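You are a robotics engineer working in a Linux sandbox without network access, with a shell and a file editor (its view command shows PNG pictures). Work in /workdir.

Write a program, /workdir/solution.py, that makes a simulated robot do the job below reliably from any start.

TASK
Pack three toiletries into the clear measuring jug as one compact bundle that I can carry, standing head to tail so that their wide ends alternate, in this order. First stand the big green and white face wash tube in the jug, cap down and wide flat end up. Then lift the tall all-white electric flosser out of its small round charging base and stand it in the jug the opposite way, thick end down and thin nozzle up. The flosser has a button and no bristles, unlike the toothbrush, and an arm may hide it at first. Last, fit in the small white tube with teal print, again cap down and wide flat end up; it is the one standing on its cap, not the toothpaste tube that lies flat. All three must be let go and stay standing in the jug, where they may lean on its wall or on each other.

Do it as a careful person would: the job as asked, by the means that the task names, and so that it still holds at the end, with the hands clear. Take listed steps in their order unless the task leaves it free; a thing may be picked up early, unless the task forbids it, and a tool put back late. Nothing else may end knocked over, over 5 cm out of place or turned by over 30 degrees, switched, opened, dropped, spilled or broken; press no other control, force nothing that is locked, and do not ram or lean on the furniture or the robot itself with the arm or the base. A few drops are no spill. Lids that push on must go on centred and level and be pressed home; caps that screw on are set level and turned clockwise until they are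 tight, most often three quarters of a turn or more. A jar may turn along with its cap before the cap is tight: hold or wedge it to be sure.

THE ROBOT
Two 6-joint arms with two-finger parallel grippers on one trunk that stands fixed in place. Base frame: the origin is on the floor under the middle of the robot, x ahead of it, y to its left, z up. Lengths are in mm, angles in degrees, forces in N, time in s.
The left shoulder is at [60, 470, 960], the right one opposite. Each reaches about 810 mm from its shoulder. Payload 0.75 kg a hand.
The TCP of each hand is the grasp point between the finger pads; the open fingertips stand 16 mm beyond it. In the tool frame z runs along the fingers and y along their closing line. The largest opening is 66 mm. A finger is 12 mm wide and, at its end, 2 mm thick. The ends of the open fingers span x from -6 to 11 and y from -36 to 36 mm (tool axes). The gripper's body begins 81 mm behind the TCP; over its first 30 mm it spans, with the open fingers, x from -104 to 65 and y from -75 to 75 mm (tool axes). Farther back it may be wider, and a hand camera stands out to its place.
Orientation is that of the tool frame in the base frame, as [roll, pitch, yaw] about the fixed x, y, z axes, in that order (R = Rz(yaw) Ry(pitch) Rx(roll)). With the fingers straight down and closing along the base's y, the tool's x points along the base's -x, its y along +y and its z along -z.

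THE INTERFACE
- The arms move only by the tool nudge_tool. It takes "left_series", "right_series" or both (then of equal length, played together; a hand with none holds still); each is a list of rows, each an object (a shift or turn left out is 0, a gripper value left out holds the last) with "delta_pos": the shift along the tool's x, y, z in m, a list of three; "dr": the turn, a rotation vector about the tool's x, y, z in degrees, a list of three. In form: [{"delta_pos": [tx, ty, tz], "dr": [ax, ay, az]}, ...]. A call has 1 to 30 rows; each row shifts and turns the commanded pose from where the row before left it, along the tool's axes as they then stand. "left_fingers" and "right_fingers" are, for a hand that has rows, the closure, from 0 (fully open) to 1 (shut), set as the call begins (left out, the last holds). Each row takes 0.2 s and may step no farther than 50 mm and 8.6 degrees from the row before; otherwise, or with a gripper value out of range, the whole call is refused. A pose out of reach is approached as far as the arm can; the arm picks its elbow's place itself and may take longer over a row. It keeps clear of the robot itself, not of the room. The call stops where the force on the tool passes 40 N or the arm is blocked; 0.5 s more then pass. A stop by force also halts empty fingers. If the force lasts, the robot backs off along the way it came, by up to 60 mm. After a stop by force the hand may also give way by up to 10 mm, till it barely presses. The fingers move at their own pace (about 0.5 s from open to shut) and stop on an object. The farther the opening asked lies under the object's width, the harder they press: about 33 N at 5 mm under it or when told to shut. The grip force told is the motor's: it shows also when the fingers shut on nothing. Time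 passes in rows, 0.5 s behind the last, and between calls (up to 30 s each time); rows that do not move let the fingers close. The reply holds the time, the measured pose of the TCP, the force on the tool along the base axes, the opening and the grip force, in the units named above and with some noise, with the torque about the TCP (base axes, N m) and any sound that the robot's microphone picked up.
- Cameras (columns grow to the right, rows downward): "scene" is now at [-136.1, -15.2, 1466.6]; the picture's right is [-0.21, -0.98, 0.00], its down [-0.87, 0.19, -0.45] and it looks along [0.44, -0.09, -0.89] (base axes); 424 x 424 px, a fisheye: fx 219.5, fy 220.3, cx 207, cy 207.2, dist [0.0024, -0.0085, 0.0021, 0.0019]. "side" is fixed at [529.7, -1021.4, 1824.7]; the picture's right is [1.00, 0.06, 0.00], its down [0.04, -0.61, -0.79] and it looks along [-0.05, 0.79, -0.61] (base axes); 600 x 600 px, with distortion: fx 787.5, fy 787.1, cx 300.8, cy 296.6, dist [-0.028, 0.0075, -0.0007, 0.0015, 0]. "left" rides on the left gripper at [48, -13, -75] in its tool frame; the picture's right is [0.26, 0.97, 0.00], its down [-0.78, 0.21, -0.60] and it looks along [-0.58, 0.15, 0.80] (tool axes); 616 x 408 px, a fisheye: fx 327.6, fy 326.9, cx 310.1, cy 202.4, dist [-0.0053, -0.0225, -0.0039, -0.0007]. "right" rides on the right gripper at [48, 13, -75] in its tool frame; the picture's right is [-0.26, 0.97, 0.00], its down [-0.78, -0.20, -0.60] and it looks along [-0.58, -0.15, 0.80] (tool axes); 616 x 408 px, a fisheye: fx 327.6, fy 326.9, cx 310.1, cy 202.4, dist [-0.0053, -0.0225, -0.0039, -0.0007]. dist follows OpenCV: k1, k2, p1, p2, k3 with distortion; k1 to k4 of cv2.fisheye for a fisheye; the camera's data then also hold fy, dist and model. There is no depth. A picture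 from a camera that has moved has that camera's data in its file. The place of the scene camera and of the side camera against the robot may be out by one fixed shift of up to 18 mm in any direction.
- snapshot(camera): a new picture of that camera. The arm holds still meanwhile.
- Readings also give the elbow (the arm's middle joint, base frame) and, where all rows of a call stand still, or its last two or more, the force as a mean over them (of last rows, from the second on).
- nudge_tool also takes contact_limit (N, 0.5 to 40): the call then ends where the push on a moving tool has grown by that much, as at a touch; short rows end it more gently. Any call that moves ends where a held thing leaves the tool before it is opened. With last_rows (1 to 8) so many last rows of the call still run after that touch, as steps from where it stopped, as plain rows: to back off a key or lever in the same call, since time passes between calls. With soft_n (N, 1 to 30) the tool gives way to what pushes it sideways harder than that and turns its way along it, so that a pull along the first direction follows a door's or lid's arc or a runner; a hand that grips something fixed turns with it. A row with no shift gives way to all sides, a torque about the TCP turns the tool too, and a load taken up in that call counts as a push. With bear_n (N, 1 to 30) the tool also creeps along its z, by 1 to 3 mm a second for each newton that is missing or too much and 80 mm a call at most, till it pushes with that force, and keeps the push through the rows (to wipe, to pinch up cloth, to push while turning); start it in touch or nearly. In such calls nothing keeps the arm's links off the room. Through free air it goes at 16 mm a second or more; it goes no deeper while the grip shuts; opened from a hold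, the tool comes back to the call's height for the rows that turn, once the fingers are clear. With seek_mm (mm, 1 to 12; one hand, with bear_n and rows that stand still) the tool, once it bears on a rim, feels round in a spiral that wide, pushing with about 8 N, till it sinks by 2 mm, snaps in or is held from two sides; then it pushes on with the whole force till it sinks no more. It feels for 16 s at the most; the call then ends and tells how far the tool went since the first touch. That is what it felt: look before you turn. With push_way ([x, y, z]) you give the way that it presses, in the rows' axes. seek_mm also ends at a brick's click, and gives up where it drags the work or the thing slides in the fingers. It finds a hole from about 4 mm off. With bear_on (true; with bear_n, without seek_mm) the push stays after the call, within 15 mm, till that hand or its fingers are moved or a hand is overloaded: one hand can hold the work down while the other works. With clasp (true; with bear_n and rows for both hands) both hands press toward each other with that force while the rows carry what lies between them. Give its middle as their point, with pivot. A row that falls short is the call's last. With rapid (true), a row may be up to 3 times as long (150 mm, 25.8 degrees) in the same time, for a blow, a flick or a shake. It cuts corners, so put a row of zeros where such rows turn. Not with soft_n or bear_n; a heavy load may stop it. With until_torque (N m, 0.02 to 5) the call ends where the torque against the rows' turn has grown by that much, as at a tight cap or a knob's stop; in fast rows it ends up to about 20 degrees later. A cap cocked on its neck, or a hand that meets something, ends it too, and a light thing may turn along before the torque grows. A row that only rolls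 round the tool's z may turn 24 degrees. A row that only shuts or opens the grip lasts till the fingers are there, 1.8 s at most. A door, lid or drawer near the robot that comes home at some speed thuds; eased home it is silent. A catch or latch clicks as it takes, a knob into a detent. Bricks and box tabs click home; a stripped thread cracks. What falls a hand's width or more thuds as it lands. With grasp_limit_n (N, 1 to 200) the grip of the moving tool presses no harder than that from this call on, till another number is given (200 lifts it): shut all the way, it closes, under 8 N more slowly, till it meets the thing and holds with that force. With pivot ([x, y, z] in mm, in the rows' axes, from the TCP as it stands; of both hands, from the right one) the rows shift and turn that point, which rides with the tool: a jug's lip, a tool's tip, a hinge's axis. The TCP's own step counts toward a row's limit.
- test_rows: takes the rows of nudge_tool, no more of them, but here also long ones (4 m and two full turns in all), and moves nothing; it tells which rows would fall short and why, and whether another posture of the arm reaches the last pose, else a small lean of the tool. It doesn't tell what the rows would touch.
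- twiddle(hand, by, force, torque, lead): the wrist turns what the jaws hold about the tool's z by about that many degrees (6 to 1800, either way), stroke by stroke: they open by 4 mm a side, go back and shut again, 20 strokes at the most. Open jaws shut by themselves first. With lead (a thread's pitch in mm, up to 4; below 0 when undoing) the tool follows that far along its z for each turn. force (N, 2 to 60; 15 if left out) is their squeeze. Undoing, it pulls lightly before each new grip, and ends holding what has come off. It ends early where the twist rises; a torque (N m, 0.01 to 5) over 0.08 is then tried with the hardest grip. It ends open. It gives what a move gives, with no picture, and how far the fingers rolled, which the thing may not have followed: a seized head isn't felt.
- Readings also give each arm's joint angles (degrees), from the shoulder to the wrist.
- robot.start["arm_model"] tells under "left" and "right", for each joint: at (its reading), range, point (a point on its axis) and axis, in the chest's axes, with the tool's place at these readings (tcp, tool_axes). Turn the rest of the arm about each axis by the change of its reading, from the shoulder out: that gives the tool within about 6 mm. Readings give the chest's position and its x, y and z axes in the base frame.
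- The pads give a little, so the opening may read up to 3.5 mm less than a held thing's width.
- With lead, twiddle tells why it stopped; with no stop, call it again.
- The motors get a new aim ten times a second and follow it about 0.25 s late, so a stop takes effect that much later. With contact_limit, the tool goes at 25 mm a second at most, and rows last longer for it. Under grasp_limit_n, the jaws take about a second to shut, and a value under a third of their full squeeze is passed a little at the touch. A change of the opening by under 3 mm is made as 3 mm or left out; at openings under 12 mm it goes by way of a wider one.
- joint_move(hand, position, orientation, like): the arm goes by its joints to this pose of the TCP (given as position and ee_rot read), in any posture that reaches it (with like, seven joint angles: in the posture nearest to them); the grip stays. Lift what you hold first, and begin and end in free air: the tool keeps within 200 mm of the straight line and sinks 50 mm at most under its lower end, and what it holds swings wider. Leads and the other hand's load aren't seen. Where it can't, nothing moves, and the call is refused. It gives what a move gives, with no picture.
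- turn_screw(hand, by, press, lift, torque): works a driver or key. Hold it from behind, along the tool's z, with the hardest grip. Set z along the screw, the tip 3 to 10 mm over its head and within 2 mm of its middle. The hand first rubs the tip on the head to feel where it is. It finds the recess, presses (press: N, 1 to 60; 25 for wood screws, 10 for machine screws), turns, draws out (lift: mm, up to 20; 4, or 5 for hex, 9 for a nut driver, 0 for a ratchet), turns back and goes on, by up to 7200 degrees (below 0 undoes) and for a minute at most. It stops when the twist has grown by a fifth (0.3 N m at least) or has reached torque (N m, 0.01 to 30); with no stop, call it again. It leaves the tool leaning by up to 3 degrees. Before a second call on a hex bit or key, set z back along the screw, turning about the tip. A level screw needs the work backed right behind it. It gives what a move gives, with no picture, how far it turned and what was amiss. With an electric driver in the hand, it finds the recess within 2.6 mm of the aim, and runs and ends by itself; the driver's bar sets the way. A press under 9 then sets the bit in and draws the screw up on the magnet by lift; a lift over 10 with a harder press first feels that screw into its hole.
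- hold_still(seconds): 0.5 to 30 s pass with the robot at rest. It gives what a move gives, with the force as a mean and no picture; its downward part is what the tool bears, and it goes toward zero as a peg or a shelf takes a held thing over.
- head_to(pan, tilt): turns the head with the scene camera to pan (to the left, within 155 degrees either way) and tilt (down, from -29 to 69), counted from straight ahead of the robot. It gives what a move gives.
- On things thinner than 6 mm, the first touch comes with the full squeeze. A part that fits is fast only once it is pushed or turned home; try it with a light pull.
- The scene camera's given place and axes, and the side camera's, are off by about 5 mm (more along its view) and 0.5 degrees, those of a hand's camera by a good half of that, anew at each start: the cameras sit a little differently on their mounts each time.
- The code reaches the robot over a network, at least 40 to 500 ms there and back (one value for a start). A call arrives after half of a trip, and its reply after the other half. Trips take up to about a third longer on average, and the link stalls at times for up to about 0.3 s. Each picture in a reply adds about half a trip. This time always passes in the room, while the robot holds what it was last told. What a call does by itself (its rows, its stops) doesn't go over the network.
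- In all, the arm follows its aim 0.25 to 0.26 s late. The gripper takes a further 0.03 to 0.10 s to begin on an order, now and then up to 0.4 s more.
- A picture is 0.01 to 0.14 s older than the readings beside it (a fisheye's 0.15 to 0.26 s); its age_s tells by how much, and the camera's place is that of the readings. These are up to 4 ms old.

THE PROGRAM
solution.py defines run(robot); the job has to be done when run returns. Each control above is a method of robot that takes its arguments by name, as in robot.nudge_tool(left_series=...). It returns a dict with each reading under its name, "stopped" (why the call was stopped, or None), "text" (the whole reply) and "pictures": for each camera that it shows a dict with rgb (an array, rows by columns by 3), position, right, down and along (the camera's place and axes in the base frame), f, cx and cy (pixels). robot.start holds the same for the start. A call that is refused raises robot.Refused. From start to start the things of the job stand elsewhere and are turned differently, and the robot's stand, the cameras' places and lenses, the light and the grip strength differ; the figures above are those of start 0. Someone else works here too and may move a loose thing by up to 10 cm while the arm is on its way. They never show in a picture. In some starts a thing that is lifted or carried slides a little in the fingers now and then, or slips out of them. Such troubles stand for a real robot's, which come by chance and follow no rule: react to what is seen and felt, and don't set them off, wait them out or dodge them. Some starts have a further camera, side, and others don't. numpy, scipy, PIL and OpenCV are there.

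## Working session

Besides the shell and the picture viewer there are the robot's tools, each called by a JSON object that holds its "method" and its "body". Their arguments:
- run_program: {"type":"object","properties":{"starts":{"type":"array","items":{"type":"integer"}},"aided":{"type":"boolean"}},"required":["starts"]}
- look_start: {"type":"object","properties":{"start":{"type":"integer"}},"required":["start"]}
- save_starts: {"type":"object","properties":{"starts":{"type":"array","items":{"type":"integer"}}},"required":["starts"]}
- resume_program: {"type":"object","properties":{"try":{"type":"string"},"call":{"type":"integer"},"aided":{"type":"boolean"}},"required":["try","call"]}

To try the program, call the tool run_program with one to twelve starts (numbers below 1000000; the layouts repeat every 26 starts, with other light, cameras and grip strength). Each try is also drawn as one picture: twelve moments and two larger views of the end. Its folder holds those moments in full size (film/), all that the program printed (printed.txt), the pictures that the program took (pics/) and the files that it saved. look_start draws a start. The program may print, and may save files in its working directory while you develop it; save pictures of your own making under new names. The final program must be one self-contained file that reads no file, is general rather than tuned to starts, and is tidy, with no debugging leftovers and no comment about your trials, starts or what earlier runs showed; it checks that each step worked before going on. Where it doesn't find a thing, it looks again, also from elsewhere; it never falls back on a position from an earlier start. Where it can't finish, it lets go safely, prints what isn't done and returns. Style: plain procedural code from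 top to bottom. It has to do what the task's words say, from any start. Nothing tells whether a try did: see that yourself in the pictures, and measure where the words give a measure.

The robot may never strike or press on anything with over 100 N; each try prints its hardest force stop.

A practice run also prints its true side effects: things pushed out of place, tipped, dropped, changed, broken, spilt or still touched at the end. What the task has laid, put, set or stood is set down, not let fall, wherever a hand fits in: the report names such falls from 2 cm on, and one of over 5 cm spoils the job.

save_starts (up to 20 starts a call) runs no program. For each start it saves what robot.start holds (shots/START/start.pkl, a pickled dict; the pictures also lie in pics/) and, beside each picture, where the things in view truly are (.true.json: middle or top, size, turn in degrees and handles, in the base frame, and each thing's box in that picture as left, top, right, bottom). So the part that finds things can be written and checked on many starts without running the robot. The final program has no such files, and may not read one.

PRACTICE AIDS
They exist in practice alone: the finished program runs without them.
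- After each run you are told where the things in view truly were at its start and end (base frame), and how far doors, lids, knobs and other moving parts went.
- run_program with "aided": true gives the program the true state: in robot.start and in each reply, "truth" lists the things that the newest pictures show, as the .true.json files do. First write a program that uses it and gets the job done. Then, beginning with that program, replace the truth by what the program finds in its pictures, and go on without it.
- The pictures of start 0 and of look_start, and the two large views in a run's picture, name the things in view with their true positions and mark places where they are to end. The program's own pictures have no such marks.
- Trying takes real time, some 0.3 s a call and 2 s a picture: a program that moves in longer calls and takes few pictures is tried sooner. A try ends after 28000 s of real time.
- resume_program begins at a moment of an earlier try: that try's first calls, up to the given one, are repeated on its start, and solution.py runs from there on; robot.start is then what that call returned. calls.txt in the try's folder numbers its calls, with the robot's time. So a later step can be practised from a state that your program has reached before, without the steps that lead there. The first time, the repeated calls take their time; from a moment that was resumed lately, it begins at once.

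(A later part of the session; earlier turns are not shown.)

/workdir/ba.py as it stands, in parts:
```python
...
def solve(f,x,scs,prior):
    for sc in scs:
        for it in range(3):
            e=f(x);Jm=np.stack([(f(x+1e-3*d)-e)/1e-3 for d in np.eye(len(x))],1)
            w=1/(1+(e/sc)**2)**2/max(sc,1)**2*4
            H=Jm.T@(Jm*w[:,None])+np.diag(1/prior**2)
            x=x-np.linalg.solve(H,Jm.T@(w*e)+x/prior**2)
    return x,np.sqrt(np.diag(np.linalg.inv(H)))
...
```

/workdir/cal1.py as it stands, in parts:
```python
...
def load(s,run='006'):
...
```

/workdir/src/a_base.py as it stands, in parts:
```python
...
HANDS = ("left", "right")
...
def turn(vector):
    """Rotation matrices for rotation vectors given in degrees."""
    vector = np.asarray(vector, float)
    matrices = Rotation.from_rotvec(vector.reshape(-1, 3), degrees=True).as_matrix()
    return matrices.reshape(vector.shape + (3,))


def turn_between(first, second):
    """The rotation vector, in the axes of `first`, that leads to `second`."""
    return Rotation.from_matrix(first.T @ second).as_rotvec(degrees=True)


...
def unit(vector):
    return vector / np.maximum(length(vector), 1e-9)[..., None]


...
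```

```bash
cd /workdir && cat src/d_plan.py src/e_act.py
```

```text
# ---------------------------------------------------------------- clearance

# A stance is the row x, y, z, heading, dip of a hand whose fingers close level.
# A grip is the triple: the thing's name, the height on it of the grasp point, the hand's dip at the grasp.
UPPER_ARM, FOREARM, WRIST_TO_TIP = 306.0, 300.0, 200.0
FINGER = np.array([[12, -1, 11, 4], [0, -7, 13, 8], [-13, -13, 16, 13], [-26, -18, 20, 18],
                   [-40, -24, 25, 22], [-58, -31, 26, 25]], float)
BODY = np.array([[x, y, -97, 20] for x in (-20, 11) for y in (-57, -28, 0, 28, 57)]
                + [[-80, 0, -105, 30], [-52, 0, -107, 22], [43, 0, -95, 22], [0, 0, -140, 38], [0, 0, -195, 38]], float)


def pose_of(stance):
    return stance[..., :3], pointing(stance[..., 3], stance[..., 4])


def stance_of(pose):
    heading = wrapped(bearing(pose[1][:, 1]) - 90)
    ahead, _, up = about(2, -heading) @ pose[1][:, 2]
    return np.r_[pose[0], heading, np.degrees(np.arctan2(-up, ahead))]


def backed(stance, distance, lift=0.0):
    """The stance drawn back along the fingers, and lifted."""
    moved = np.array(stance, float)
    moved[..., :3] += lift * UP - distance * pose_of(moved)[1][..., 2]
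    return moved


def held_pose(stance, grip):
    axes = about(2, stance[..., 3]) @ about(1, stance[..., 4] - grip[2])
    return stance[..., :3] - np.asarray(grip[1])[..., None] * axes[..., 2], axes


def hand_balls(opening):
    """Balls (x, y, z, radius) in the tool's axes that make up the hand."""
    balls = []
    for (z, low, high, thickness), side in itertools.product(FINGER, (1, -1)):
        radius = 6 + max(-z, 0) / 10
        balls += [[x, side * (opening / 2 + thickness - radius), z, radius] for x in {low + radius, high - radius}]
    return np.r_[balls, BODY]


def thing_balls(name):
    """Balls in a thing's frame that make it up. Only those round its foot stand out to its surface."""
    heights = np.arange(16, height_of(name), 17.0)
    balls = [np.r_[point, 3] for point in arc(PROFILE[name][0, 1] - 3, 3, 0, 157.5, 8)]
    for z, wide, thick in zip(heights, *section(name, heights)):
        radius = max(thick, 6) - 2
        reach = max(wide - 2 - radius, 0)
        balls += [[x, 0, z, radius] for x in ({-reach, 0, reach} if reach > 4 else {0})]
    return np.array(balls)


def gap_to(name, pose, points):
    """Distances from points to a thing, or to the "mouth" of the jug for a hand that works in it.

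    Deep in the mouth, where a touch does no harm, the wall counts less.
    """
    shape = "jug" if name == "mouth" else name
    x, y, z = np.moveaxis((points - pose[0][..., None, :]) @ pose[1], -1, 0)
    wide, thick = section(shape, z)
    above = z - height_of(shape)
    beside = np.hypot(np.maximum(np.abs(x) - wide + thick, 0), y) - thick
    if name == "mouth":
        above = above + 0.7 * np.maximum(beside - 8, 0)
        beside = -beside - 1.5 + np.clip(-above / 6 - 2, 0, 7)
    gap = np.hypot(np.maximum(beside, 0), np.maximum(above, 0)) + np.minimum(np.maximum(beside, above), 0)
    if shape == "jug":
        handle = np.sqrt((x - np.clip(x, 66, 93)) ** 2 + y ** 2 + (z - np.clip(z, 45, 128)) ** 2) - 9
        spout = np.sqrt((x + JUG_SPOUT - 7) ** 2 + y ** 2 + (z - height_of(shape) + 7) ** 2) - 7
        gap = np.minimum(gap, np.minimum(np.where(x > 60, handle, np.inf), spout))
    return gap


def shortfall(gap, wanted):
    """A cost for gaps under the wanted one, and more for overlaps, over the stances of a way (last axis)."""
    lack = np.maximum(1 - gap / wanted, 0) ** 2 + np.maximum(0.5 - gap / 4, 0) ** 2
    return lack.max(axis=-1) + lack.mean(axis=-1)


def dislike(value, mild, most):
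    """A cost that grows gently on the scale `mild` and steeply from `most` on."""
    return (value / mild) ** 2 + (value / most) ** 8


def strain(job, hand, stances):
    """A cost for ways that come near the end of the arm's reach, or straighten or fold its wrist."""
    position, axes = pose_of(stances)
    wrist = position - WRIST_TO_TIP * axes[..., 2] - job[hand]["points"][1]
    span = length(wrist)
    bend = np.arccos(np.clip((span ** 2 + FOREARM ** 2 - UPPER_ARM ** 2) / (2 * span * FOREARM), -1, 1))
    slope = np.degrees(np.arcsin(wrist[..., 2] / span) - bend)
    forearm = pointing(bearing(wrist), -slope)[..., 2]
    pitch = np.degrees(np.arccos(np.clip(np.sum(forearm * axes[..., 2], axis=-1), -1, 1)))
    twist = np.abs(wrapped(stances[..., 3] - bearing(wrist)))
    return (shortfall(603 - span, 7) + 0.05 * shortfall(603 - span, 40) + shortfall(span - 230, 40)
            + 0.5 * shortfall(pitch - 5, 15) + shortfall(124 - pitch, 8) + shortfall(150 - twist, 30))


def risk(job, hand, stances, opening, things, margin, grip=None, floor=45.0):
    """A cost for each way (stances along the last axis but one) that passes closer than `margin` to anything."""
    balls = hand_balls(opening)
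    parts = [(placed(pose_of(stances), balls[:, :3]), balls[:, 3], 45.0, margin)]
    if grip:
        balls = thing_balls(grip[0])
        parts.append((placed(held_pose(stances, grip), balls[:, :3]), balls[:, 3], floor, margin + 4))
    other = where(job, OTHER[hand])
    cost = strain(job, hand, stances)
    for points, radii, lowest, wanted in parts:
        x, z = points[..., 0], points[..., 2] - job["counter"]
        crowd = np.minimum(np.maximum(job["crowded from"] - x, z - 140), job["crowded from"] + 60 - x)
        gaps = [z - lowest, crowd, length(points - other[0] + 90 * other[1][:, 2]) - 120]
        gaps += [gap_to(name, pose, points) for name, pose in things.items() if not grip or name != grip[0]]
        cost = cost + sum(shortfall(np.min(gap - radii, axis=-1), wanted) for gap in gaps)
    return cost


def line_of(start, end, count):
    """`count` stances from `start` to `end`, both included; there may be many of each."""
    return np.moveaxis(np.linspace(start, end, count), 0, -2)


# ---------------------------------------------------------------- planning

# A plan for one thing is the row: its spot in the jug (x, y), the hand's heading there, its dip,
# the thing's lean as it enters, the shift (x, y) of its foot as it enters, the height of the foot
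# over the jug's floor at the release, the hand's heading at the grasp, the thing's lean at the release,
# the height on the thing of the grasp point.
ORDER = ("face wash", "flosser", "small tube")
GRASP_HEIGHT = {"face wash": 128.0, "flosser": 172.0, "small tube": 103.0}
HELD_OPENING = {"face wash": 10.0, "flosser": 9.0, "small tube": 8.0}
GRASP_OPENING, RELEASE_BY, RETREAT = 44.0, 9.0, 60.0
FLOSSER_HEADING, FLOSSER_DIP = -15.0, 20.0
PLAN_SPREAD = np.array([4, 4, 20, 8, 7, 7, 7, 4, 8, 2, 2.0])


def grasp_stance(job, name, plans):
    foot, axes = job["things"][name]
    return np.column_stack([foot + plans[:, 10:11] * axes[:, 2], plans[:, 8], plans[:, 3]])


def way_in(job, name, plans):
    """The stances, from over the jug down to the release, that put a thing on its spot, and the grip."""
    grip = name, plans[:, 10:11], plans[:, 3:4]
    heading, dip, lean = plans[:, 2:5].T
    over = height_of("jug") + 16 + PROFILE[name][0, 1] * np.abs(np.sin(np.radians(lean)))
    start = np.column_stack([plans[:, :2] + plans[:, 5:7], over, heading, dip - lean])
    end = np.column_stack([plans[:, :2], JUG_FLOOR + np.abs(plans[:, 7]), heading, dip - plans[:, 9]])
    stances = line_of(start, end, 9)
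    stances[..., :3] += job["things"]["jug"][0] + stances[..., :3] - held_pose(stances, grip)[0]
    return stances, grip


def plan_cost(job, name, hand, plans, things):
    """A cost for each plan to put a thing in among `things`, with its grasp unless it is held already."""
    cost, others = 0.0, {key: pose for key, pose in things.items() if key != name}
    if name in TUBES and not job[hand]["grip"]:
        grasp = grasp_stance(job, name, plans)
        stances = np.stack([backed(grasp, 60), backed(grasp, 30), grasp, backed(grasp, 0, 25)], axis=1)
        skew = wrapped(plans[:, 8] - bearing(job["things"][name][1][:, 0]), 180)
        cost = risk(job, hand, stances, GRASP_OPENING, others, 18) + dislike(skew, 35, 27)
        cost += dislike(plans[:, 3] - 57, 90, 35) + dislike(plans[:, 10] - GRASP_HEIGHT[name], 9, 9)
    others["mouth"] = others.pop("jug")
    stances, grip = way_in(job, name, plans)
    leaving = np.stack([backed(stances[:, -1], distance) for distance in (0, RETREAT / 2, RETREAT)], axis=1)
    cost += risk(job, hand, stances, HELD_OPENING[name], others, 11, grip, -100)
    cost += 0.3 * risk(job, hand, leaving, HELD_OPENING[name] + RELEASE_BY, others, 8)
    room = PROFILE["jug"][0, 1] - PROFILE[name][0, 1] - 1.5 - length(plans[:, :2])
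    cost += np.maximum(1 - room / 4, 0) ** 2 / 3
    drop = np.abs(plans[:, 7])
    cost += (drop / 20) ** 2 + (np.maximum(drop - 14, 0) / 6) ** 2
    return cost + dislike(plans[:, 4], 60, 40) + dislike(plans[:, 9], 12, 7)


def joint_cost(job, hands, plans, counted):
    """The cost of the plans (one row or many for each thing) for the things `counted`."""
    things, cost = dict(job["things"]), 0.0
    count = max(len(plan) for plan in plans.values())
    for name, plan in plans.items():
        plan = np.broadcast_to(plan, (count, len(PLAN_SPREAD)))
        if name in counted:
            cost = cost + plan_cost(job, name, hands[name], plan, things)
        foot = things["jug"][0] + np.column_stack([plan[:, :2], np.full(count, JUG_FLOOR)])
        things[name] = foot[:, None], about(2, plan[:, None, 2])
    return cost


def improved(job, hands, plans, name, spread, counted, effort=(7, 64)):
    """The plans with the one for `name` made better, and the cost of those `counted`."""
    if name == "flosser" or job[hands[name]]["grip"]:
        spread = spread * ~np.isin(np.arange(len(spread)), (3, 8, 10))
    plan, cost = minimise(lambda trials: joint_cost(job, hands, {**plans, name: trials}, counted),
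                          plans[name], spread, *effort)
    return {**plans, name: plan[None]}, cost


def first_plan(job, name, hand):
    """The cost and the plan with which a hand would put a thing alone in the middle of the jug."""
    heading = bearing(job["things"]["jug"][0] - job[hand]["points"][1])
    foot, axes = job["things"][name]
    outward = bearing(foot - job[hand]["points"][1])
    grasp = outward + wrapped(bearing(axes[:, 0]) - outward, 180)
    dip = FLOSSER_DIP if name == "flosser" else 60
    found = []
    for flip in (0, 180 * np.sign(outward - grasp)):
        plans = {name: np.array([[0, 0, heading, dip, 5, 0, 0, 0, grasp + flip, 0, GRASP_HEIGHT[name]]])}
        plans, cost = improved(job, {name: hand}, plans, name, PLAN_SPREAD * (np.arange(len(PLAN_SPREAD)) > 1), [name])
        found.append((cost, hand, plans[name]))
    return min(found, key=lambda option: option[0])


def polished(job, hands, plans, rounds):
    names = list(plans)
    for repeat in range(rounds):
        for name in reversed(names):
            plans, cost = improved(job, hands, plans, name, PLAN_SPREAD / (1 + repeat), names[names.index(name):], (9, 80))
    return cost, plans


def plan_packing(job, names):
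    """Choose a hand and a plan for each of the things still to be packed, so that all get room."""
    hands, alone = {}, {}
    for name in names:
        options = HANDS
        if name == "flosser":
            options = [min(HANDS, key=lambda hand: length(job["things"][name][0] - job[hand]["points"][1]))]
        _, hands[name], alone[name] = min((first_plan(job, name, hand) for hand in options), key=lambda o: o[0])
    ring = {"face wash": (20, 0), "flosser": (24, 135), "small tube": (25, 240)}
    found = []
    for start, way in itertools.product(range(0, 360, 40), (1, -1)):
        plans, total = {name: alone[name].copy() for name in names}, 0.0
        for name in names:
            radius, angle = ring[name]
            plans[name][0, :2] = radius * about(2, start + way * angle)[:2, 0]
        for name in names:
            plans, cost = improved(job, hands, plans, name, PLAN_SPREAD * np.where(np.arange(len(PLAN_SPREAD)) < 2, 0.3, 1), [name])
            total += cost
        found.append((total, plans))
    found = [polished(job, hands, plans, 2) for _, plans in sorted(found, key=lambda option: option[0])[:3]]
    cost, plans = min(found, key=lambda option: option[0])
    return hands, plans, cost


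# ---------------------------------------------------------------- moving and looking

SURVEY = np.array([[250, 0, 1135, 0, 65], [250, 150, 1160, -15, 80], [230, 260, 1130, -35, 60],
                   [230, 300, 1150, 5, 55], [350, 300, 1160, -65, 80], [420, 380, 1140, -70, 50],
                   [380, 440, 1170, -15, 45]], float)
REST = np.array([280, 450, 1180, 0, 65.0])


class Unfinished(Exception):
    """The job can't go on; the message tells why."""


def mirrored(stance, hand):
    return stance * [1, SIDE[hand], 1, SIDE[hand], 1]


def untwisted(job, hand, stance):
    """The stance with its heading counted the short way round from the arm's own direction."""
    outward = bearing(stance[:3] - job[hand]["points"][1])
    return np.r_[stance[:3], outward + wrapped(stance[3] - outward), stance[4]]


def stance_now(job, hand):
    return untwisted(job, hand, stance_of(where(job, hand)))


def follow(job, hand, stances, **options):
    return drive(job, hand, [pose_of(stance) for stance in stances], **options)


def travel(job, hand, goal):
    """Go to a stance by a way that keeps the hand, and what it holds, clear of the things."""
    arm = job[hand]
    start, goal = stance_now(job, hand), untwisted(job, hand, goal)
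    straight = np.linspace(start, goal, 4)

    def ways(bends):
        corners = np.tile(straight, (len(bends), 1, 1))
        corners[:, 1:3] += bends.reshape(-1, 2, 5)
        return np.concatenate([line_of(corners[:, k], corners[:, k + 1], 7)[:, 1:] for k in range(3)], axis=1)

    def cost(bends):
        stances = ways(bends)
        steps = length(np.diff(stances, axis=1, prepend=np.tile(start, (len(bends), 1, 1))) * [1, 1, 1, 2, 2])
        pieces = stances.reshape(len(bends), 6, 3, 5)
        near = risk(job, hand, pieces, arm["opening"], job["things"], 28, arm["grip"], 55).sum(axis=1)
        return near + steps.sum(axis=1) / 1500 + np.sum(steps ** 2, axis=1) / 30000

    bends, _ = minimise(cost, np.zeros(10), np.tile([45, 45, 45, 10, 10], 2), 10, 120)
    stopped = follow(job, hand, ways(bends[None])[0], step=35)
    if stopped:
        raise Unfinished(f"the {hand} arm was stopped on its way: {stopped}")


def look(job, hand, target, heading, dip, distance):
    """Take a picture of a point from about the given side, slant and distance."""
    camera = np.array([48, -13 * SIDE[hand], -75])
    sight = unit(np.array([-0.47, 0.08 * SIDE[hand], 0.88]))

    def stances(rows):
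        offset = apply(pointing(rows[:, 0], rows[:, 1]), camera + rows[:, 2:] * sight)
        return np.column_stack([target - offset, rows[:, :2]])

    def cost(rows):
        near = risk(job, hand, stances(rows)[:, None], WIDEST, job["things"], 30)
        return near + np.sum(((rows - [heading, dip, distance]) / [50, 40, 200]) ** 2, axis=1)

    best, _ = minimise(cost, [heading, dip, distance], [25, 10, 50], 8, 100)
    travel(job, hand, stances(best[None])[0])
    return add_evidence(job, photograph(job, hand))


def outward(job, hand, point):
    return bearing(point - job[hand]["points"][1])


def middle_of(job, name):
    foot, axes = job["things"][name]
    return foot + axes[:, 2] * height_of(name) / 2


def survey(job):
    """Photograph the counter with both hands and calibrate the arms from those pictures."""
    views = []
    follow(job, "right", [mirrored(REST, "right")], step=40)
    for hand in HANDS:
        for stance in SURVEY:
            follow(job, hand, [mirrored(stance, hand)], step=40)
            views.append(photograph(job, hand))
        follow(job, hand, [mirrored(REST, hand)], step=40)
    calibrate(job, views)
    return [add_evidence(job, view) for view in views]


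def foot_level(job, name):
    return job["counter"] + (FLOSSER_SEAT if name == "flosser" else 0)


def remember(job, name, views, row):
    if name == "jug":
        row[3] = handle_bearing(views, row)
    foot, axes = standing(row[None])
    job["things"][name], job["views"][name] = (foot[0], axes[0]), views


def find_all(job, views):
    for name in ("jug",) + ORDER:
        low, high = ((560, 100), (880, 620)) if name == "flosser" else ((200, -480), (640, 320))
        row, score, share = locate(name, views, low, high, foot_level(job, name))
        remember(job, name, views, row)
    job["crowded from"] = 70 + max([470] + [job["things"][name][0][0] for name in TUBES + ("jug",)])


def update(job, name, view):
    """Refit a thing with a new view. Returns how far it has moved."""
    was = job["things"][name][0]
    row, score, share = locate(name, [view], was - 120, was + 120, foot_level(job, name))
    views = [view]
    if name == "jug" and length(row[:3] - was) < 8:
        views = job["views"][name] + views
        row, score, share = locate(name, views, was - 8, was + 8, foot_level(job, name))
    remember(job, name, views, row)
    return length(row[:3] - was)


# ---------------------------------------------------------------- picking and packing

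def close_in(job, hand, name, grasp):
    follow(job, hand, [backed(grasp, 45)])
    set_fingers(job, hand, GRASP_OPENING)
    settle(job, hand, pose_of(backed(grasp, 45)), 3)
    follow(job, hand, [grasp], step=15, keep_lag=True)
    settle(job, hand, pose_of(grasp))
    set_fingers(job, hand, 0)
    job[hand]["grip"] = name, job["plans"][name][0, 10], grasp[4]


def pick_tube(job, hand, name):
    plan = job["plans"][name]
    crimp = job["things"][name][0] + (height_of(name) - 25) * UP
    swing = 35 * np.sign(wrapped(outward(job, hand, crimp) - plan[0, 8]))
    update(job, name, look(job, hand, crimp, plan[0, 8] + swing, plan[0, 3], 190))
    grasp = grasp_stance(job, name, plan)[0]
    travel(job, hand, backed(grasp, 60))
    close_in(job, hand, name, grasp)
    follow(job, hand, [backed(grasp, 0, 35)], step=15)


def pick_flosser(job, hand):
    name = "flosser"
    plan = job["plans"][name]
    plan[0, 8] = FLOSSER_HEADING
    grasp = grasp_stance(job, name, plan)[0]
    ahead = np.r_[about(2, FLOSSER_HEADING)[:, 0], 0, 0]
    travel(job, hand, grasp - 230 * ahead)
    views = []
    for offset in ([0, 70, 20, -12, 22], [0, 0, 0, 0, 12]):
        follow(job, hand, [grasp - 130 * ahead + offset])
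        views.append(add_evidence(job, photograph(job, hand)))
    was = job["things"][name][0]
    row, score, share = locate(name, views, was - 100, was + 100, foot_level(job, name))
    remember(job, name, views, row)
    grasp = grasp_stance(job, name, plan)[0]
    follow(job, hand, [backed(grasp, 80)])
    close_in(job, hand, name, grasp)
    settle(job, hand, pose_of(backed(grasp, 0, 22)), 4)
    follow(job, hand, [backed(grasp, 0, 24) - 110 * ahead], step=15, keep_lag=True)
    follow(job, hand, [backed(grasp, 0, 70) - 230 * ahead], step=25)


def watch_jug(job, hand):
    middle = middle_of(job, "jug")
    return look(job, hand, middle + 15 * UP, outward(job, hand, middle), 62, 340)


def put_in(job, hand, name):
    stances, _ = way_in(job, name, job["plans"][name])
    stances = stances[0]
    travel(job, hand, backed(stances[0], 0, 8))
    settle(job, hand, pose_of(stances[0]))
    update(job, "jug", add_evidence(job, photograph(job, OTHER[hand])))
    for part in (stances[1:3], stances[3:5], stances[5:7], stances[7:]):
        follow(job, hand, part, step=10, keep_lag=True, contact_limit=12)
    settle(job, hand, pose_of(stances[-1]), 2, 2)
    photograph(job, OTHER[hand])
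    foot, axes = held_pose(stance_now(job, hand), job[hand]["grip"])
    set_fingers(job, hand, job[hand]["opening"] + RELEASE_BY + 2)
    job[hand]["grip"] = None
    job["things"][name] = np.r_[foot[:2], job["counter"] + JUG_FLOOR], about(2, stances[-1, 3])
    follow(job, hand, [backed(stances[-1], RETREAT)], step=12, keep_lag=True)
    travel(job, hand, backed(stances[-1], RETREAT + 40, 20))
    set_fingers(job, hand, WIDEST)
    look(job, hand, middle_of(job, "jug") + 30 * UP, stances[-1, 3], 85, 250)
    photograph(job, OTHER[hand])


def run(robot):
    job = {"robot": robot, "counter": 900.0, "things": {}, "views": {}}
    for hand in HANDS:
        job[hand] = {"offsets": np.zeros(12), "grip": None}
    take_readings(job, robot.start)
    find_all(job, survey(job))
    job["hands"], job["plans"], _ = plan_packing(job, ORDER)
    for name in ORDER:
        hand = job["hands"][name]
        travel(job, hand, mirrored(REST, hand))
        update(job, "jug", watch_jug(job, OTHER[hand]))
        if name in TUBES:
            pick_tube(job, hand, name)
        else:
            pick_flosser(job, hand)
        put_in(job, hand, name)
        del job["plans"][name]
        if job["plans"]:
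            _, job["plans"] = polished(job, job["hands"], job["plans"], 2)
    for hand in HANDS:
        travel(job, hand, mirrored(REST, hand))
```

```bash
cd /workdir && cat src/dev.py src/probe2.py mk.sh build.sh lg.sh && ls runs runs/011_start3 && python3 - <<'E'
import pickle, numpy as np
np.set_printoptions(precision=2,suppress=True,linewidth=160)
m,s,log=pickle.load(open('runs/011_start3/log.pkl','rb'))
for k,v in m['left'].items(): print(k,np.array(v))
print(len(log)); print(log[1][0],log[1][2:])
print({k:v for k,v in s.items() if k not in('arm_model','truth','text')})
E
```

```text
# ===== DEV ONLY =====
import pickle, time, sys, traceback
np.set_printoptions(precision=1, suppress=True, linewidth=250)
_LOG=open('dev.txt','w'); _V=[]; _T={}; _J={}; _clock=[0]
_TN={'face wash':'face wash tube','small tube':'muscle gel tube','flosser':'power flosser','jug':'jug'}
def _p(*a): print(f'{_clock[0]:6.1f}',*a,file=_LOG,flush=True)
def _who():
    f=sys._getframe(2);o=[]
    while f and f.f_code.co_name!='run':
        if not f.f_code.co_name.startswith(('_','<')): o.append(f.f_code.co_name)
        f=f.f_back
    return '/'.join(o[::-1])
def _rel(n):
    t=_T.get(_TN[n]);j=_T.get('jug')
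    if not t or not j: return ''
    return f"true {n[:4]} c-jug {np.array(t['centre'][:2])-j['top'][:2]} foot {t['foot_top_z'][0]} tilt {t['tilt']} yaw {t['yaw']}"
class _Robot:
    def __init__(s,r): s.r=r;s.start=r.start;s.Refused=r.Refused;_T.update({t['name']:t for t in r.start.get('truth',[])})
    def __getattr__(s,k):
        def _call(**a):
            r=getattr(s.r,k)(**a);_T.update({t['name']:t for t in r.get('truth',[])})
            if 'clock' in r: _clock[0]=r['clock'];_J['reply']=r
            for w in ('heard','reach'):
                if w in r['text']: i=r['text'].index(w);_p('  TEXT',r['text'][max(0,i-30):i+50].replace('\n',' '))
            if r.get('stopped'): _p('  STOP',r['stopped'][:150])
            return r
        return _call
_drive,_photo,_locate,_fingers,_run,_cal,_pp=drive,photograph,locate,set_fingers,run,calibrate,plan_packing
def drive(job,hand,poses,*a,**k):
    r=_drive(job,hand,poses,*a,**k);P=where(job,hand);g=job[hand]['grip'];w=_who()
    if not w.startswith('survey'):
        o=''
        if g: 
            f,ax=held_pose(stance_of(P),g);c=f+ax[:,2]*height_of(g[0])/2
            o=f"mine {c[:2]-job['things']['jug'][0][:2]} {f[2]-job['counter']+900:.0f} {np.degrees(np.arccos(ax[2,2])):.0f} | "+_rel(g[0])
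        _p(w[-28:],hand[0],stance_of(P).round(),'err',P[0]-poses[-1][0],turn_between(poses[-1][1],P[1]),'lag',(job[hand]['aim'][0]-job[hand]['read'][0]).round(),'F',np.round(_J['reply'][hand+'_force']),'op',job[hand]['opening'],'q',np.round(_J['reply'][hand+'_joint angles'][4:]),o)
    return r
def set_fingers(job,hand,opening,**k):
    r=_fingers(job,hand,opening,**k);_p(_who(),hand[0],'fingers',round(opening),'->',job[hand]['opening'],_J['reply'][hand+'_grip_force'],*[_rel(n) for n in ORDER if n in _J.get('now','')]);return r
def photograph(job,hand):
    v=_photo(job,hand);_J['job']=job
    _V.append((v,dict(who=_who(),clock=_clock[0],truth=dict(_T),things=dict(job['things']),grip={h:job[h]['grip'] for h in HANDS},pose={h:where(job,h) for h in HANDS},opening={h:job[h]['opening'] for h in HANDS})))
    if not _who().startswith('survey'): _p(_who(),'PHOTO',len(_V)-1,hand[0],*[_rel(n) for n in ORDER if _rel(n) and length(np.array(_T[_TN[n]]['centre'][:2])-_T['jug']['top'][:2])<70],'jug',_T.get('jug',{}).get('top'))
    return v
def locate(name,views,*a,**k):
    r=_locate(name,views,*a,**k);t=_T.get(_TN[name]);o=''
    if t: o=f"err {r[0][:2]-t.get('top',t.get('centre'))[:2]} {wrapped(r[0][3]-t['yaw'],180):.0f}"
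    _p(_who(),'LOCATE',name,len(views),r[0][:4],f'{r[1]:.0f} {r[2]:.2f}',o);return r
def calibrate(job,views):
    r=_cal(job,views);_p('CAL',r,round(job['counter'],1),job['left']['offsets'],job['right']['offsets']);return r
def plan_packing(job,names):
    r=_pp(job,names);_p('PLAN',round(r[2],2))
    for n in r[1]: _p('   ',n,r[0][n],r[1][n][0])
    return r
def run(robot):
    t0=time.time()
    try: _run(_Robot(robot))
    except Exception: _p(traceback.format_exc());print('EXC',traceback.format_exc()[-300:])
    _p('END real',round(time.time()-t0))
    job=_J['job'];keep=('rgb','position','frame','axes','points','read','opening','hand','place','sight','f','fy','cx','cy','dist')
    pickle.dump(([({k:v[k] for k in keep},m) for v,m in _V],{k:v for k,v in job.items() if k not in('robot','views')}),open('log.pkl','wb'))
import pickle
def run(robot):
    job={'robot':robot,'counter':900.0}
    for h in HANDS: job[h]={'offsets':np.zeros(12)}
    take_readings(job,robot.start);L=[];rs=np.random.default_rng(1)
    class R:
        start=robot.start
        def nudge_tool(s,**k):
            r=robot.nudge_tool(**k);L.append((h,k,r[h+'_joint angles'],r[h+'_position'],r[h+'_ee_rot'],r[h+'_force'],r['stopped']));return r
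    job['robot']=R();h='right'
    drive(job,h,[pose_of(mirrored(REST,h))],40)
    for h in HANDS:
        for st in ([250,0,1135,0,65],[350,300,1160,-65,80],[560,440,1130,-10,25],[430,60,1150,-45,45],[300,300,1100,-30,70]):
            st=mirrored(np.array(st,float),h)
            follow(job,h,[st],step=40)
            for k in range(9):
                follow(job,h,[st+rs.normal(size=5)*[1,1,1,.3,.3]*(4 if k%2 else 12)],step=10)
        follow(job,h,[mirrored(REST,h)],step=40)
    pickle.dump((robot.start['arm_model'],{k:v for k,v in robot.start.items() if k not in('pictures','truth')},L),open('log.pkl','wb'))
#!/bin/bash
cd /workdir; if [ "$1" = final ]; then ./build.sh src/[a-f]_*.py; else ./build.sh src/[a-f]_*.py src/dev.py; fi
#!/bin/bash
cd /workdir; cat "$@" > solution.py; python3 -m py_compile solution.py
#!/bin/bash
# lg.sh run t0 t1 [width]
awk -v a=$2 -v b=$3 '$1+0>=a && $1+0<=b' runs/$1/dev.txt | sed 's/  */ /g; s/\[ /[/g; s/\. / /g; s/\.\]/]/g; s/ \]/]/g; s/\/follow//; s/true //g; s/c-jug //g; s/ yaw [-0-9.]*//g; s/close_in/ci/; s/pick_flosser/pf/; s/pick_tube/pt/; s/put_in/pi/; s/stopped in row//; s/the force on the tool changed by as much as was asked.*/CONTACT/' | cut -c1-${4:-200}
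runs:
003_start0
004_start0
005_start19
005_start2
005_start21
006_start1
006_start16
006_start22
006_start3
006_start6
006_start9
007_start3
007_start9
008_start9
009_start9
010_start3
011_start0
011_start3

runs/011_start3:
calls.txt
film
film.png
log.pkl
pics
printed.txt
solution.py
at [ 37.25  -3.71   0.    74.12  -0.08 110.27  37.2 ]
range [[-175.  175.]
 [-104.   70.]
 [   0.    0.]
 [   2.  178.]
 [-175.  175.]
 [-105.  126.]
 [-175.  175.]]
point [[ 60.  470.  -48. ]
 [ 60.  470.    0. ]
 [ 60.  470.    0. ]
 [ 91.8 445.8 303.2]
 [241.8 331.7 370.3]
 [316.8 274.7 403.8]
 [315.9 275.6 299.1]]
axis [[ 0.    0.   -1.  ]
 [ 0.61  0.8   0.  ]
 [ 0.    0.    0.  ]
 [ 0.61  0.8   0.  ]
 [-0.75  0.57 -0.34]
 [ 0.6   0.8   0.  ]
 [ 0.01 -0.01  1.  ]]
slides [False False False False False False False]
tcp [315.2 276.3 204.1]
tool_axes [[-1.   -0.    0.01]
 [-0.    1.    0.01]
 [-0.01  0.01 -1.  ]]
103
left ([77.5, 33.1, 0.0, 29.9, -26.1, 109.3, 67.1], [248.6, 0.9, 1134.7], [-180.0, 25.2, -179.9], [-4.4, 27.5, -16.7], None)
{'stopped': None, 'clock': 0.0, 'left_position': [315.1, 276.1, 1164.2], 'left_ee_rot': [179.5, -0.4, -180.0], 'left_force': [0.1, 0.1, -0.3], 'left_wrist_torque': [-0.03, 0.0, -0.02], 'left_opening': 66.0, 'left_grip_force': 0.1, 'left_joint angles': [37.3, -3.7, 0.0, 74.1, -0.1, 110.3, 37.2], 'left_elbow': [92.1, 445.8, 1263.0], 'right_position': [300.3, -470.4, 1157.5], 'right_ee_rot': [-179.9, -0.5, -179.8], 'right_force': [-0.2, 0.3, 0.7], 'right_wrist_torque': [0.03, -0.05, -0.01], 'right_opening': 66.0, 'right_grip_force': 0.1, 'right_joint angles': [0.0, -19.2, 0.0, 90.9, -0.1, 108.9, -0.2], 'right_elbow': [16.9, -470.0, 1263.0], 'chest position': [-0.0, -0.1, 959.9], 'chest axes': [[1.0, 0.0, 0.0], [0.0, 1.0, 0.0], [0.0, 0.0, 1.0]], 'head pan, tilt':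 [12.4, 38.0]}
```

```bash
cd /workdir && cat > fr.py <<'E'
import pickle, numpy as np,sys
exec(open('src/a_base.py').read())
np.set_printoptions(precision=2,suppress=True,linewidth=200)
K=[0,1,3,4,5,6]
def fk(m,chest,q):
    R=np.eye(3);t=np.array(chest,float);ax=[];pt=[]
    for a,p,d in zip(np.array(m['axis'])[K],np.array(m['point'])[K],q-np.array(m['at'])[K]):
        a=unit(a);ax.append(R@a);pt.append(R@p+t);S=turn(a*d);t=t+R@(p-S@p);R=R@S
    return R@m['tcp']+t,R@np.array(m['tool_axes']).T,np.array(ax),np.array(pt)
def ik(m,chest,pose,q):
    for _ in range(12):
        p,R,ax,pt=fk(m,chest,q)
        J=np.c_[np.cross(ax,p-pt)*np.pi/180,ax].T
        e=np.r_[pose[0]-p,R@turn_between(R,pose[1])]
        q=q+np.linalg.solve(J,e)
    return q
def load(s):
    M,st,L=pickle.load(open(f'runs/011_start{s}/log.pkl','rb'))
    rp=lambda p,r:(np.array(p,float),Rotation.from_euler('xyz',r,degrees=True).as_matrix())
    aim={h:rp(st[h+'_position'],st[h+'_ee_rot']) for h in HANDS}
    qc={h:np.array(st[h+'_joint angles'])[K] for h in HANDS}
    out=[]
    for h,k,q,p,r,F,stop in L:
        path=[]
        for row in k[h+'_series']:
            if row:
                a=aim[h];aim[h]=a[0]+a[1]@np.array(row['delta_pos'])*1000,a[1]@turn(row['dr'])
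            qc[h]=ik(M[h],st['chest position'],aim[h],qc[h]);path.append(qc[h])
        q=np.array(q)[K];f=fk(M[h],st['chest position'],q);read=rp(p,r)
        qi=ik(M[h],st['chest position'],read,q)
        out.append(dict(h=h,path=np.array(path),q=q,qi=qi,fke=f[0]-read[0],fkr=turn_between(f[1],read[1]),perr=read[0]-aim[h][0],F=F,ax=f[2],pt=f[3],tcp=f[0]))
    return M,st,out
if __name__=='__main__':
    M,st,o=load(int(sys.argv[1]))
    print('fk err max',np.abs([x['fke'] for x in o]).max(0),np.abs([x['fkr'] for x in o]).max(0))
    for i in range(1,int(sys.argv[2])):
        x=o[i];print(i,x['h'][0],'dcmd',x['path'][-1]-o[i-1]['path'][-1] if o[i-1]['h']==x['h'] else '','cmd-q',x['path'][-1]-x['qi'],'p',x['perr'].round(1))
E
python3 fr.py 3 42
```

```text
fk err max [0.63 0.66 1.12] [0.12 0.16 0.11]
1 l dcmd  cmd-q [-0.22  0.8  -1.56  0.13  0.65 -0.56] p [-1.4  0.9 -0.3]
2 l dcmd [-2.19 -3.74  4.84  4.5  -2.07 -4.45] cmd-q [-0.46 -2.66  1.16  0.55 -0.67 -0.22] p [ -0.7  -7.5 -17. ]
3 l dcmd [  1.93   7.12 -11.72  -4.79   5.42   3.07] cmd-q [-0.14  0.45 -0.87  0.07  0.2   0.04] p [-1.1  0.7 -0. ]
4 l dcmd [  0.67  -9.18  19.44  -0.47 -10.14   3.88] cmd-q [-0.26 -2.51  0.85  0.32 -0.67  0.2 ] p [ -0.2  -6.2 -17.2]
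5 l dcmd [ -0.61   4.73 -10.28   0.85   5.13  -3.  ] cmd-q [-0.5   0.66 -1.51  0.42  0.82 -0.36] p [-2.7 -0.6 -0.8]
6 l dcmd [  3.83   3.64  -6.69 -11.54   2.81   1.9 ] cmd-q [-0.13  0.23 -0.43  0.16  0.05  0.26] p [-0.8  0.5  0.3]
7 l dcmd [-2.81 -3.14  5.72 11.64 -1.31 -0.05] cmd-q [-0.57 -2.56  1.13  0.93 -0.7   0.07] p [ -1.3  -6.6 -15.9]
8 l dcmd [  718.4   1823.59 -2958.1   1640.56  1176.78  1982.85] cmd-q [  719.56  1816.15 -2944.    1641.35  1170.15  1984.7 ] p [-23.5   9.2   2.5]
9 l dcmd [  0.48  -4.37  40.46 -24.99  27.94 -13.59] cmd-q [  717.5   1825.64 -2933.08  1615.85  1212.83  1969.3 ] p [-19.1   6.3 -14.3]
10 l dcmd [ 2.2  -0.82  0.52 -0.2   0.51 -1.51] cmd-q [  717.4   1824.94 -2932.43  1615.96  1213.31  1968.94] p [-19.6   6.3 -17.8]
11 l dcmd [-52.54   8.67 -49.44  59.12 -42.07 -65.56] cmd-q [  720.05  1867.47 -3015.47  1642.31  1172.9   2011.59] p [-0.5  0.1  3.7]
12 l dcmd [ 1.2   0.76  0.73 -8.45 -1.68 -5.09] cmd-q [  720.85  1867.14 -3014.04  1636.    1169.76  2004.42] p [0.8 4.1 6. ]
13 l dcmd [-0.41 -1.56  1.43  4.71  1.86  1.5 ] cmd-q [  720.37  1865.31 -3011.14  1639.57  1171.14  2008.16] p [0.2 3.2 3.4]
14 l dcmd [-2.51  1.1  -5.87 19.2  -1.92 13.03] cmd-q [  720.68  1869.2  -3021.69  1656.23  1171.1   2027.33] p [ 7.8  0.4 -0.9]
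15 l dcmd [  1.5    0.45   2.88 -14.31   1.39  -9.82] cmd-q [  720.81  1868.41 -3017.21  1643.29  1172.73  2013.5 ] p [0.3 4.1 3.9]
16 l dcmd [ 0.12 -2.69  3.12  1.72 -0.44 -2.79] cmd-q [  720.9   1865.47 -3011.34  1644.85  1168.95  2014.82] p [0.6 4.6 2.9]
17 l dcmd [ 0.08  2.48 -1.97 -5.48  1.29  1.43] cmd-q [  720.77  1867.4  -3014.11  1639.83  1173.32  2009.65] p [0.3 3.7 9. ]
18 l dcmd [-0.85  3.12 -3.65  4.04  1.34  1.87] cmd-q [  720.46  1870.5  -3021.13  1642.81  1178.85  2013.55] p [1.6 2.5 7.5]
19 l dcmd [ 0.78 -2.55  2.97 -2.85 -2.26 -3.07] cmd-q [  720.72  1867.86 -3015.76  1641.33  1172.19  2010.63] p [0.8 3.7 6.1]
20 l dcmd [ 1.4  -1.57  3.81 -7.29  1.62 -2.91] cmd-q [  720.84  1864.39 -3008.5   1634.86  1172.38  2004.11] p [0.4 4.6 6. ]
21 l dcmd [-28.3   27.45 -30.27  -9.99  54.5   14.95] cmd-q [  719.85  1891.12 -3064.87  1589.66  1307.05  2023.41] p [ 13.6 -16.3  14.9]
22 l dcmd [-0.8  -2.28  5.24  1.37 -0.92 -0.79] cmd-q [  719.73  1885.97 -3055.24  1597.67  1300.69  2017.1 ] p [ 12.  -16.    7.8]
23 l dcmd [-0.05  2.09 -6.48  1.25 -0.91  0.95] cmd-q [  719.83  1890.39 -3067.65  1589.22  1303.39  2027.7 ] p [ 18.9 -15.3  -3.9]
24 l dcmd [ 0.51 -2.06  2.8  -4.63 -3.21  0.07] cmd-q [  720.05  1888.32 -3063.04  1600.65  1298.24  2010.45] p [ 16.2 -13.6  -5.3]
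25 l dcmd [ 2.13  3.46 -2.5  -1.78  5.48  0.01] cmd-q [  720.13  1891.77 -3067.43  1591.41  1311.03  2017.17] p [ 14.1 -14.1   7.1]
26 l dcmd [-0.35 -0.76 -1.25 -0.52 -2.25  0.26] cmd-q [  720.12  1891.69 -3070.51  1591.65  1308.99  2016.74] p [ 18.1 -15.1  -5.6]
27 l dcmd [-1.57 -1.29  3.29  5.61  1.25 -0.65] cmd-q [  719.84  1890.39 -3064.5   1590.55  1305.32  2024.36] p [  9.8 -15.2   5.8]
28 l dcmd [ 4.57  0.43  5.75 -8.03 -2.13  0.16] cmd-q [  719.78  1884.96 -3052.41  1608.65  1299.22  1996.55] p [ 10.5 -14.9   8.4]
29 l dcmd [-4.14  0.39 -7.65  7.48  2.49  0.11] cmd-q [  719.82  1890.11 -3067.2   1587.49  1307.35  2026.99] p [ 18.1 -16.   -5.3]
30 l dcmd [-0.93  1.39 -1.41 -1.06  0.02  0.06] cmd-q [  720.02  1891.73 -3070.06  1585.57  1308.64  2027.91] p [ 17.2 -15.2  -4.4]
31 l dcmd [ 49.83 -19.61  38.26 -12.73  -1.98   2.09] cmd-q [  719.09  1860.74 -3000.5   1618.37  1273.32  1981.42] p [-17.9  -1.2   4.4]
32 l dcmd [ 1.57  5.24 -8.63 -1.49  0.63  0.29] cmd-q [  719.1   1867.03 -3016.75  1618.62  1282.86  1979.36] p [-13.9  -7.2 -10.5]
33 l dcmd [-1.68 -5.05  7.23  1.62 -2.44 -0.42] cmd-q [  718.89  1861.97 -3003.03  1618.16  1271.19  1981.36] p [-18.8  -3.4   4.9]
34 l dcmd [ 1.39  1.73 -3.05 -2.17  3.42  0.74] cmd-q [  719.16  1863.68 -3008.44  1618.51  1280.5   1978.95] p [-15.   -5.5  -3.6]
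35 l dcmd [-1.77 -1.04  3.96  3.26 -0.71 -1.23] cmd-q [  718.92  1861.33 -3001.57  1618.01  1275.79  1982.45] p [-19.7  -2.5   5.3]
36 l dcmd [-2.72 -3.56  8.8   7.    4.65 -4.29] cmd-q [  718.87  1852.61 -2984.03  1617.21  1275.42  1988.93] p [-20.9  -2.9   5.2]
37 l dcmd [ 3.    2.35 -6.85 -8.21 -5.24  5.01] cmd-q [  719.34  1857.12 -2996.88  1618.21  1272.35  1981.71] p [-11.2  -6.2 -11.1]
38 l dcmd [-3.64  1.02 -4.94  4.66 -2.6  -2.4 ] cmd-q [  719.12  1861.65 -3005.77  1617.45  1271.33  1986.62] p [-12.2  -8.6  -8.6]
39 l dcmd [ 3.97  0.76  0.68 -5.    2.96  2.32] cmd-q [  719.16  1862.36 -3005.34  1618.17  1276.85  1981.11] p [-15.9  -3.9  -2.4]
40 l dcmd [ 0.07 -3.12  9.9  -1.12 -0.04  1.55] cmd-q [  718.91  1853.64 -2985.86  1618.79  1266.94  1979.85] p [-17.9  -2.2   6.9]
41 l dcmd [-12.24   4.38 -46.24 -21.07 -61.62 -22.14] cmd-q [  722.16  1896.42 -3075.46  1595.18  1190.17  1960.83] p [5.9 2.6 1.2]
```

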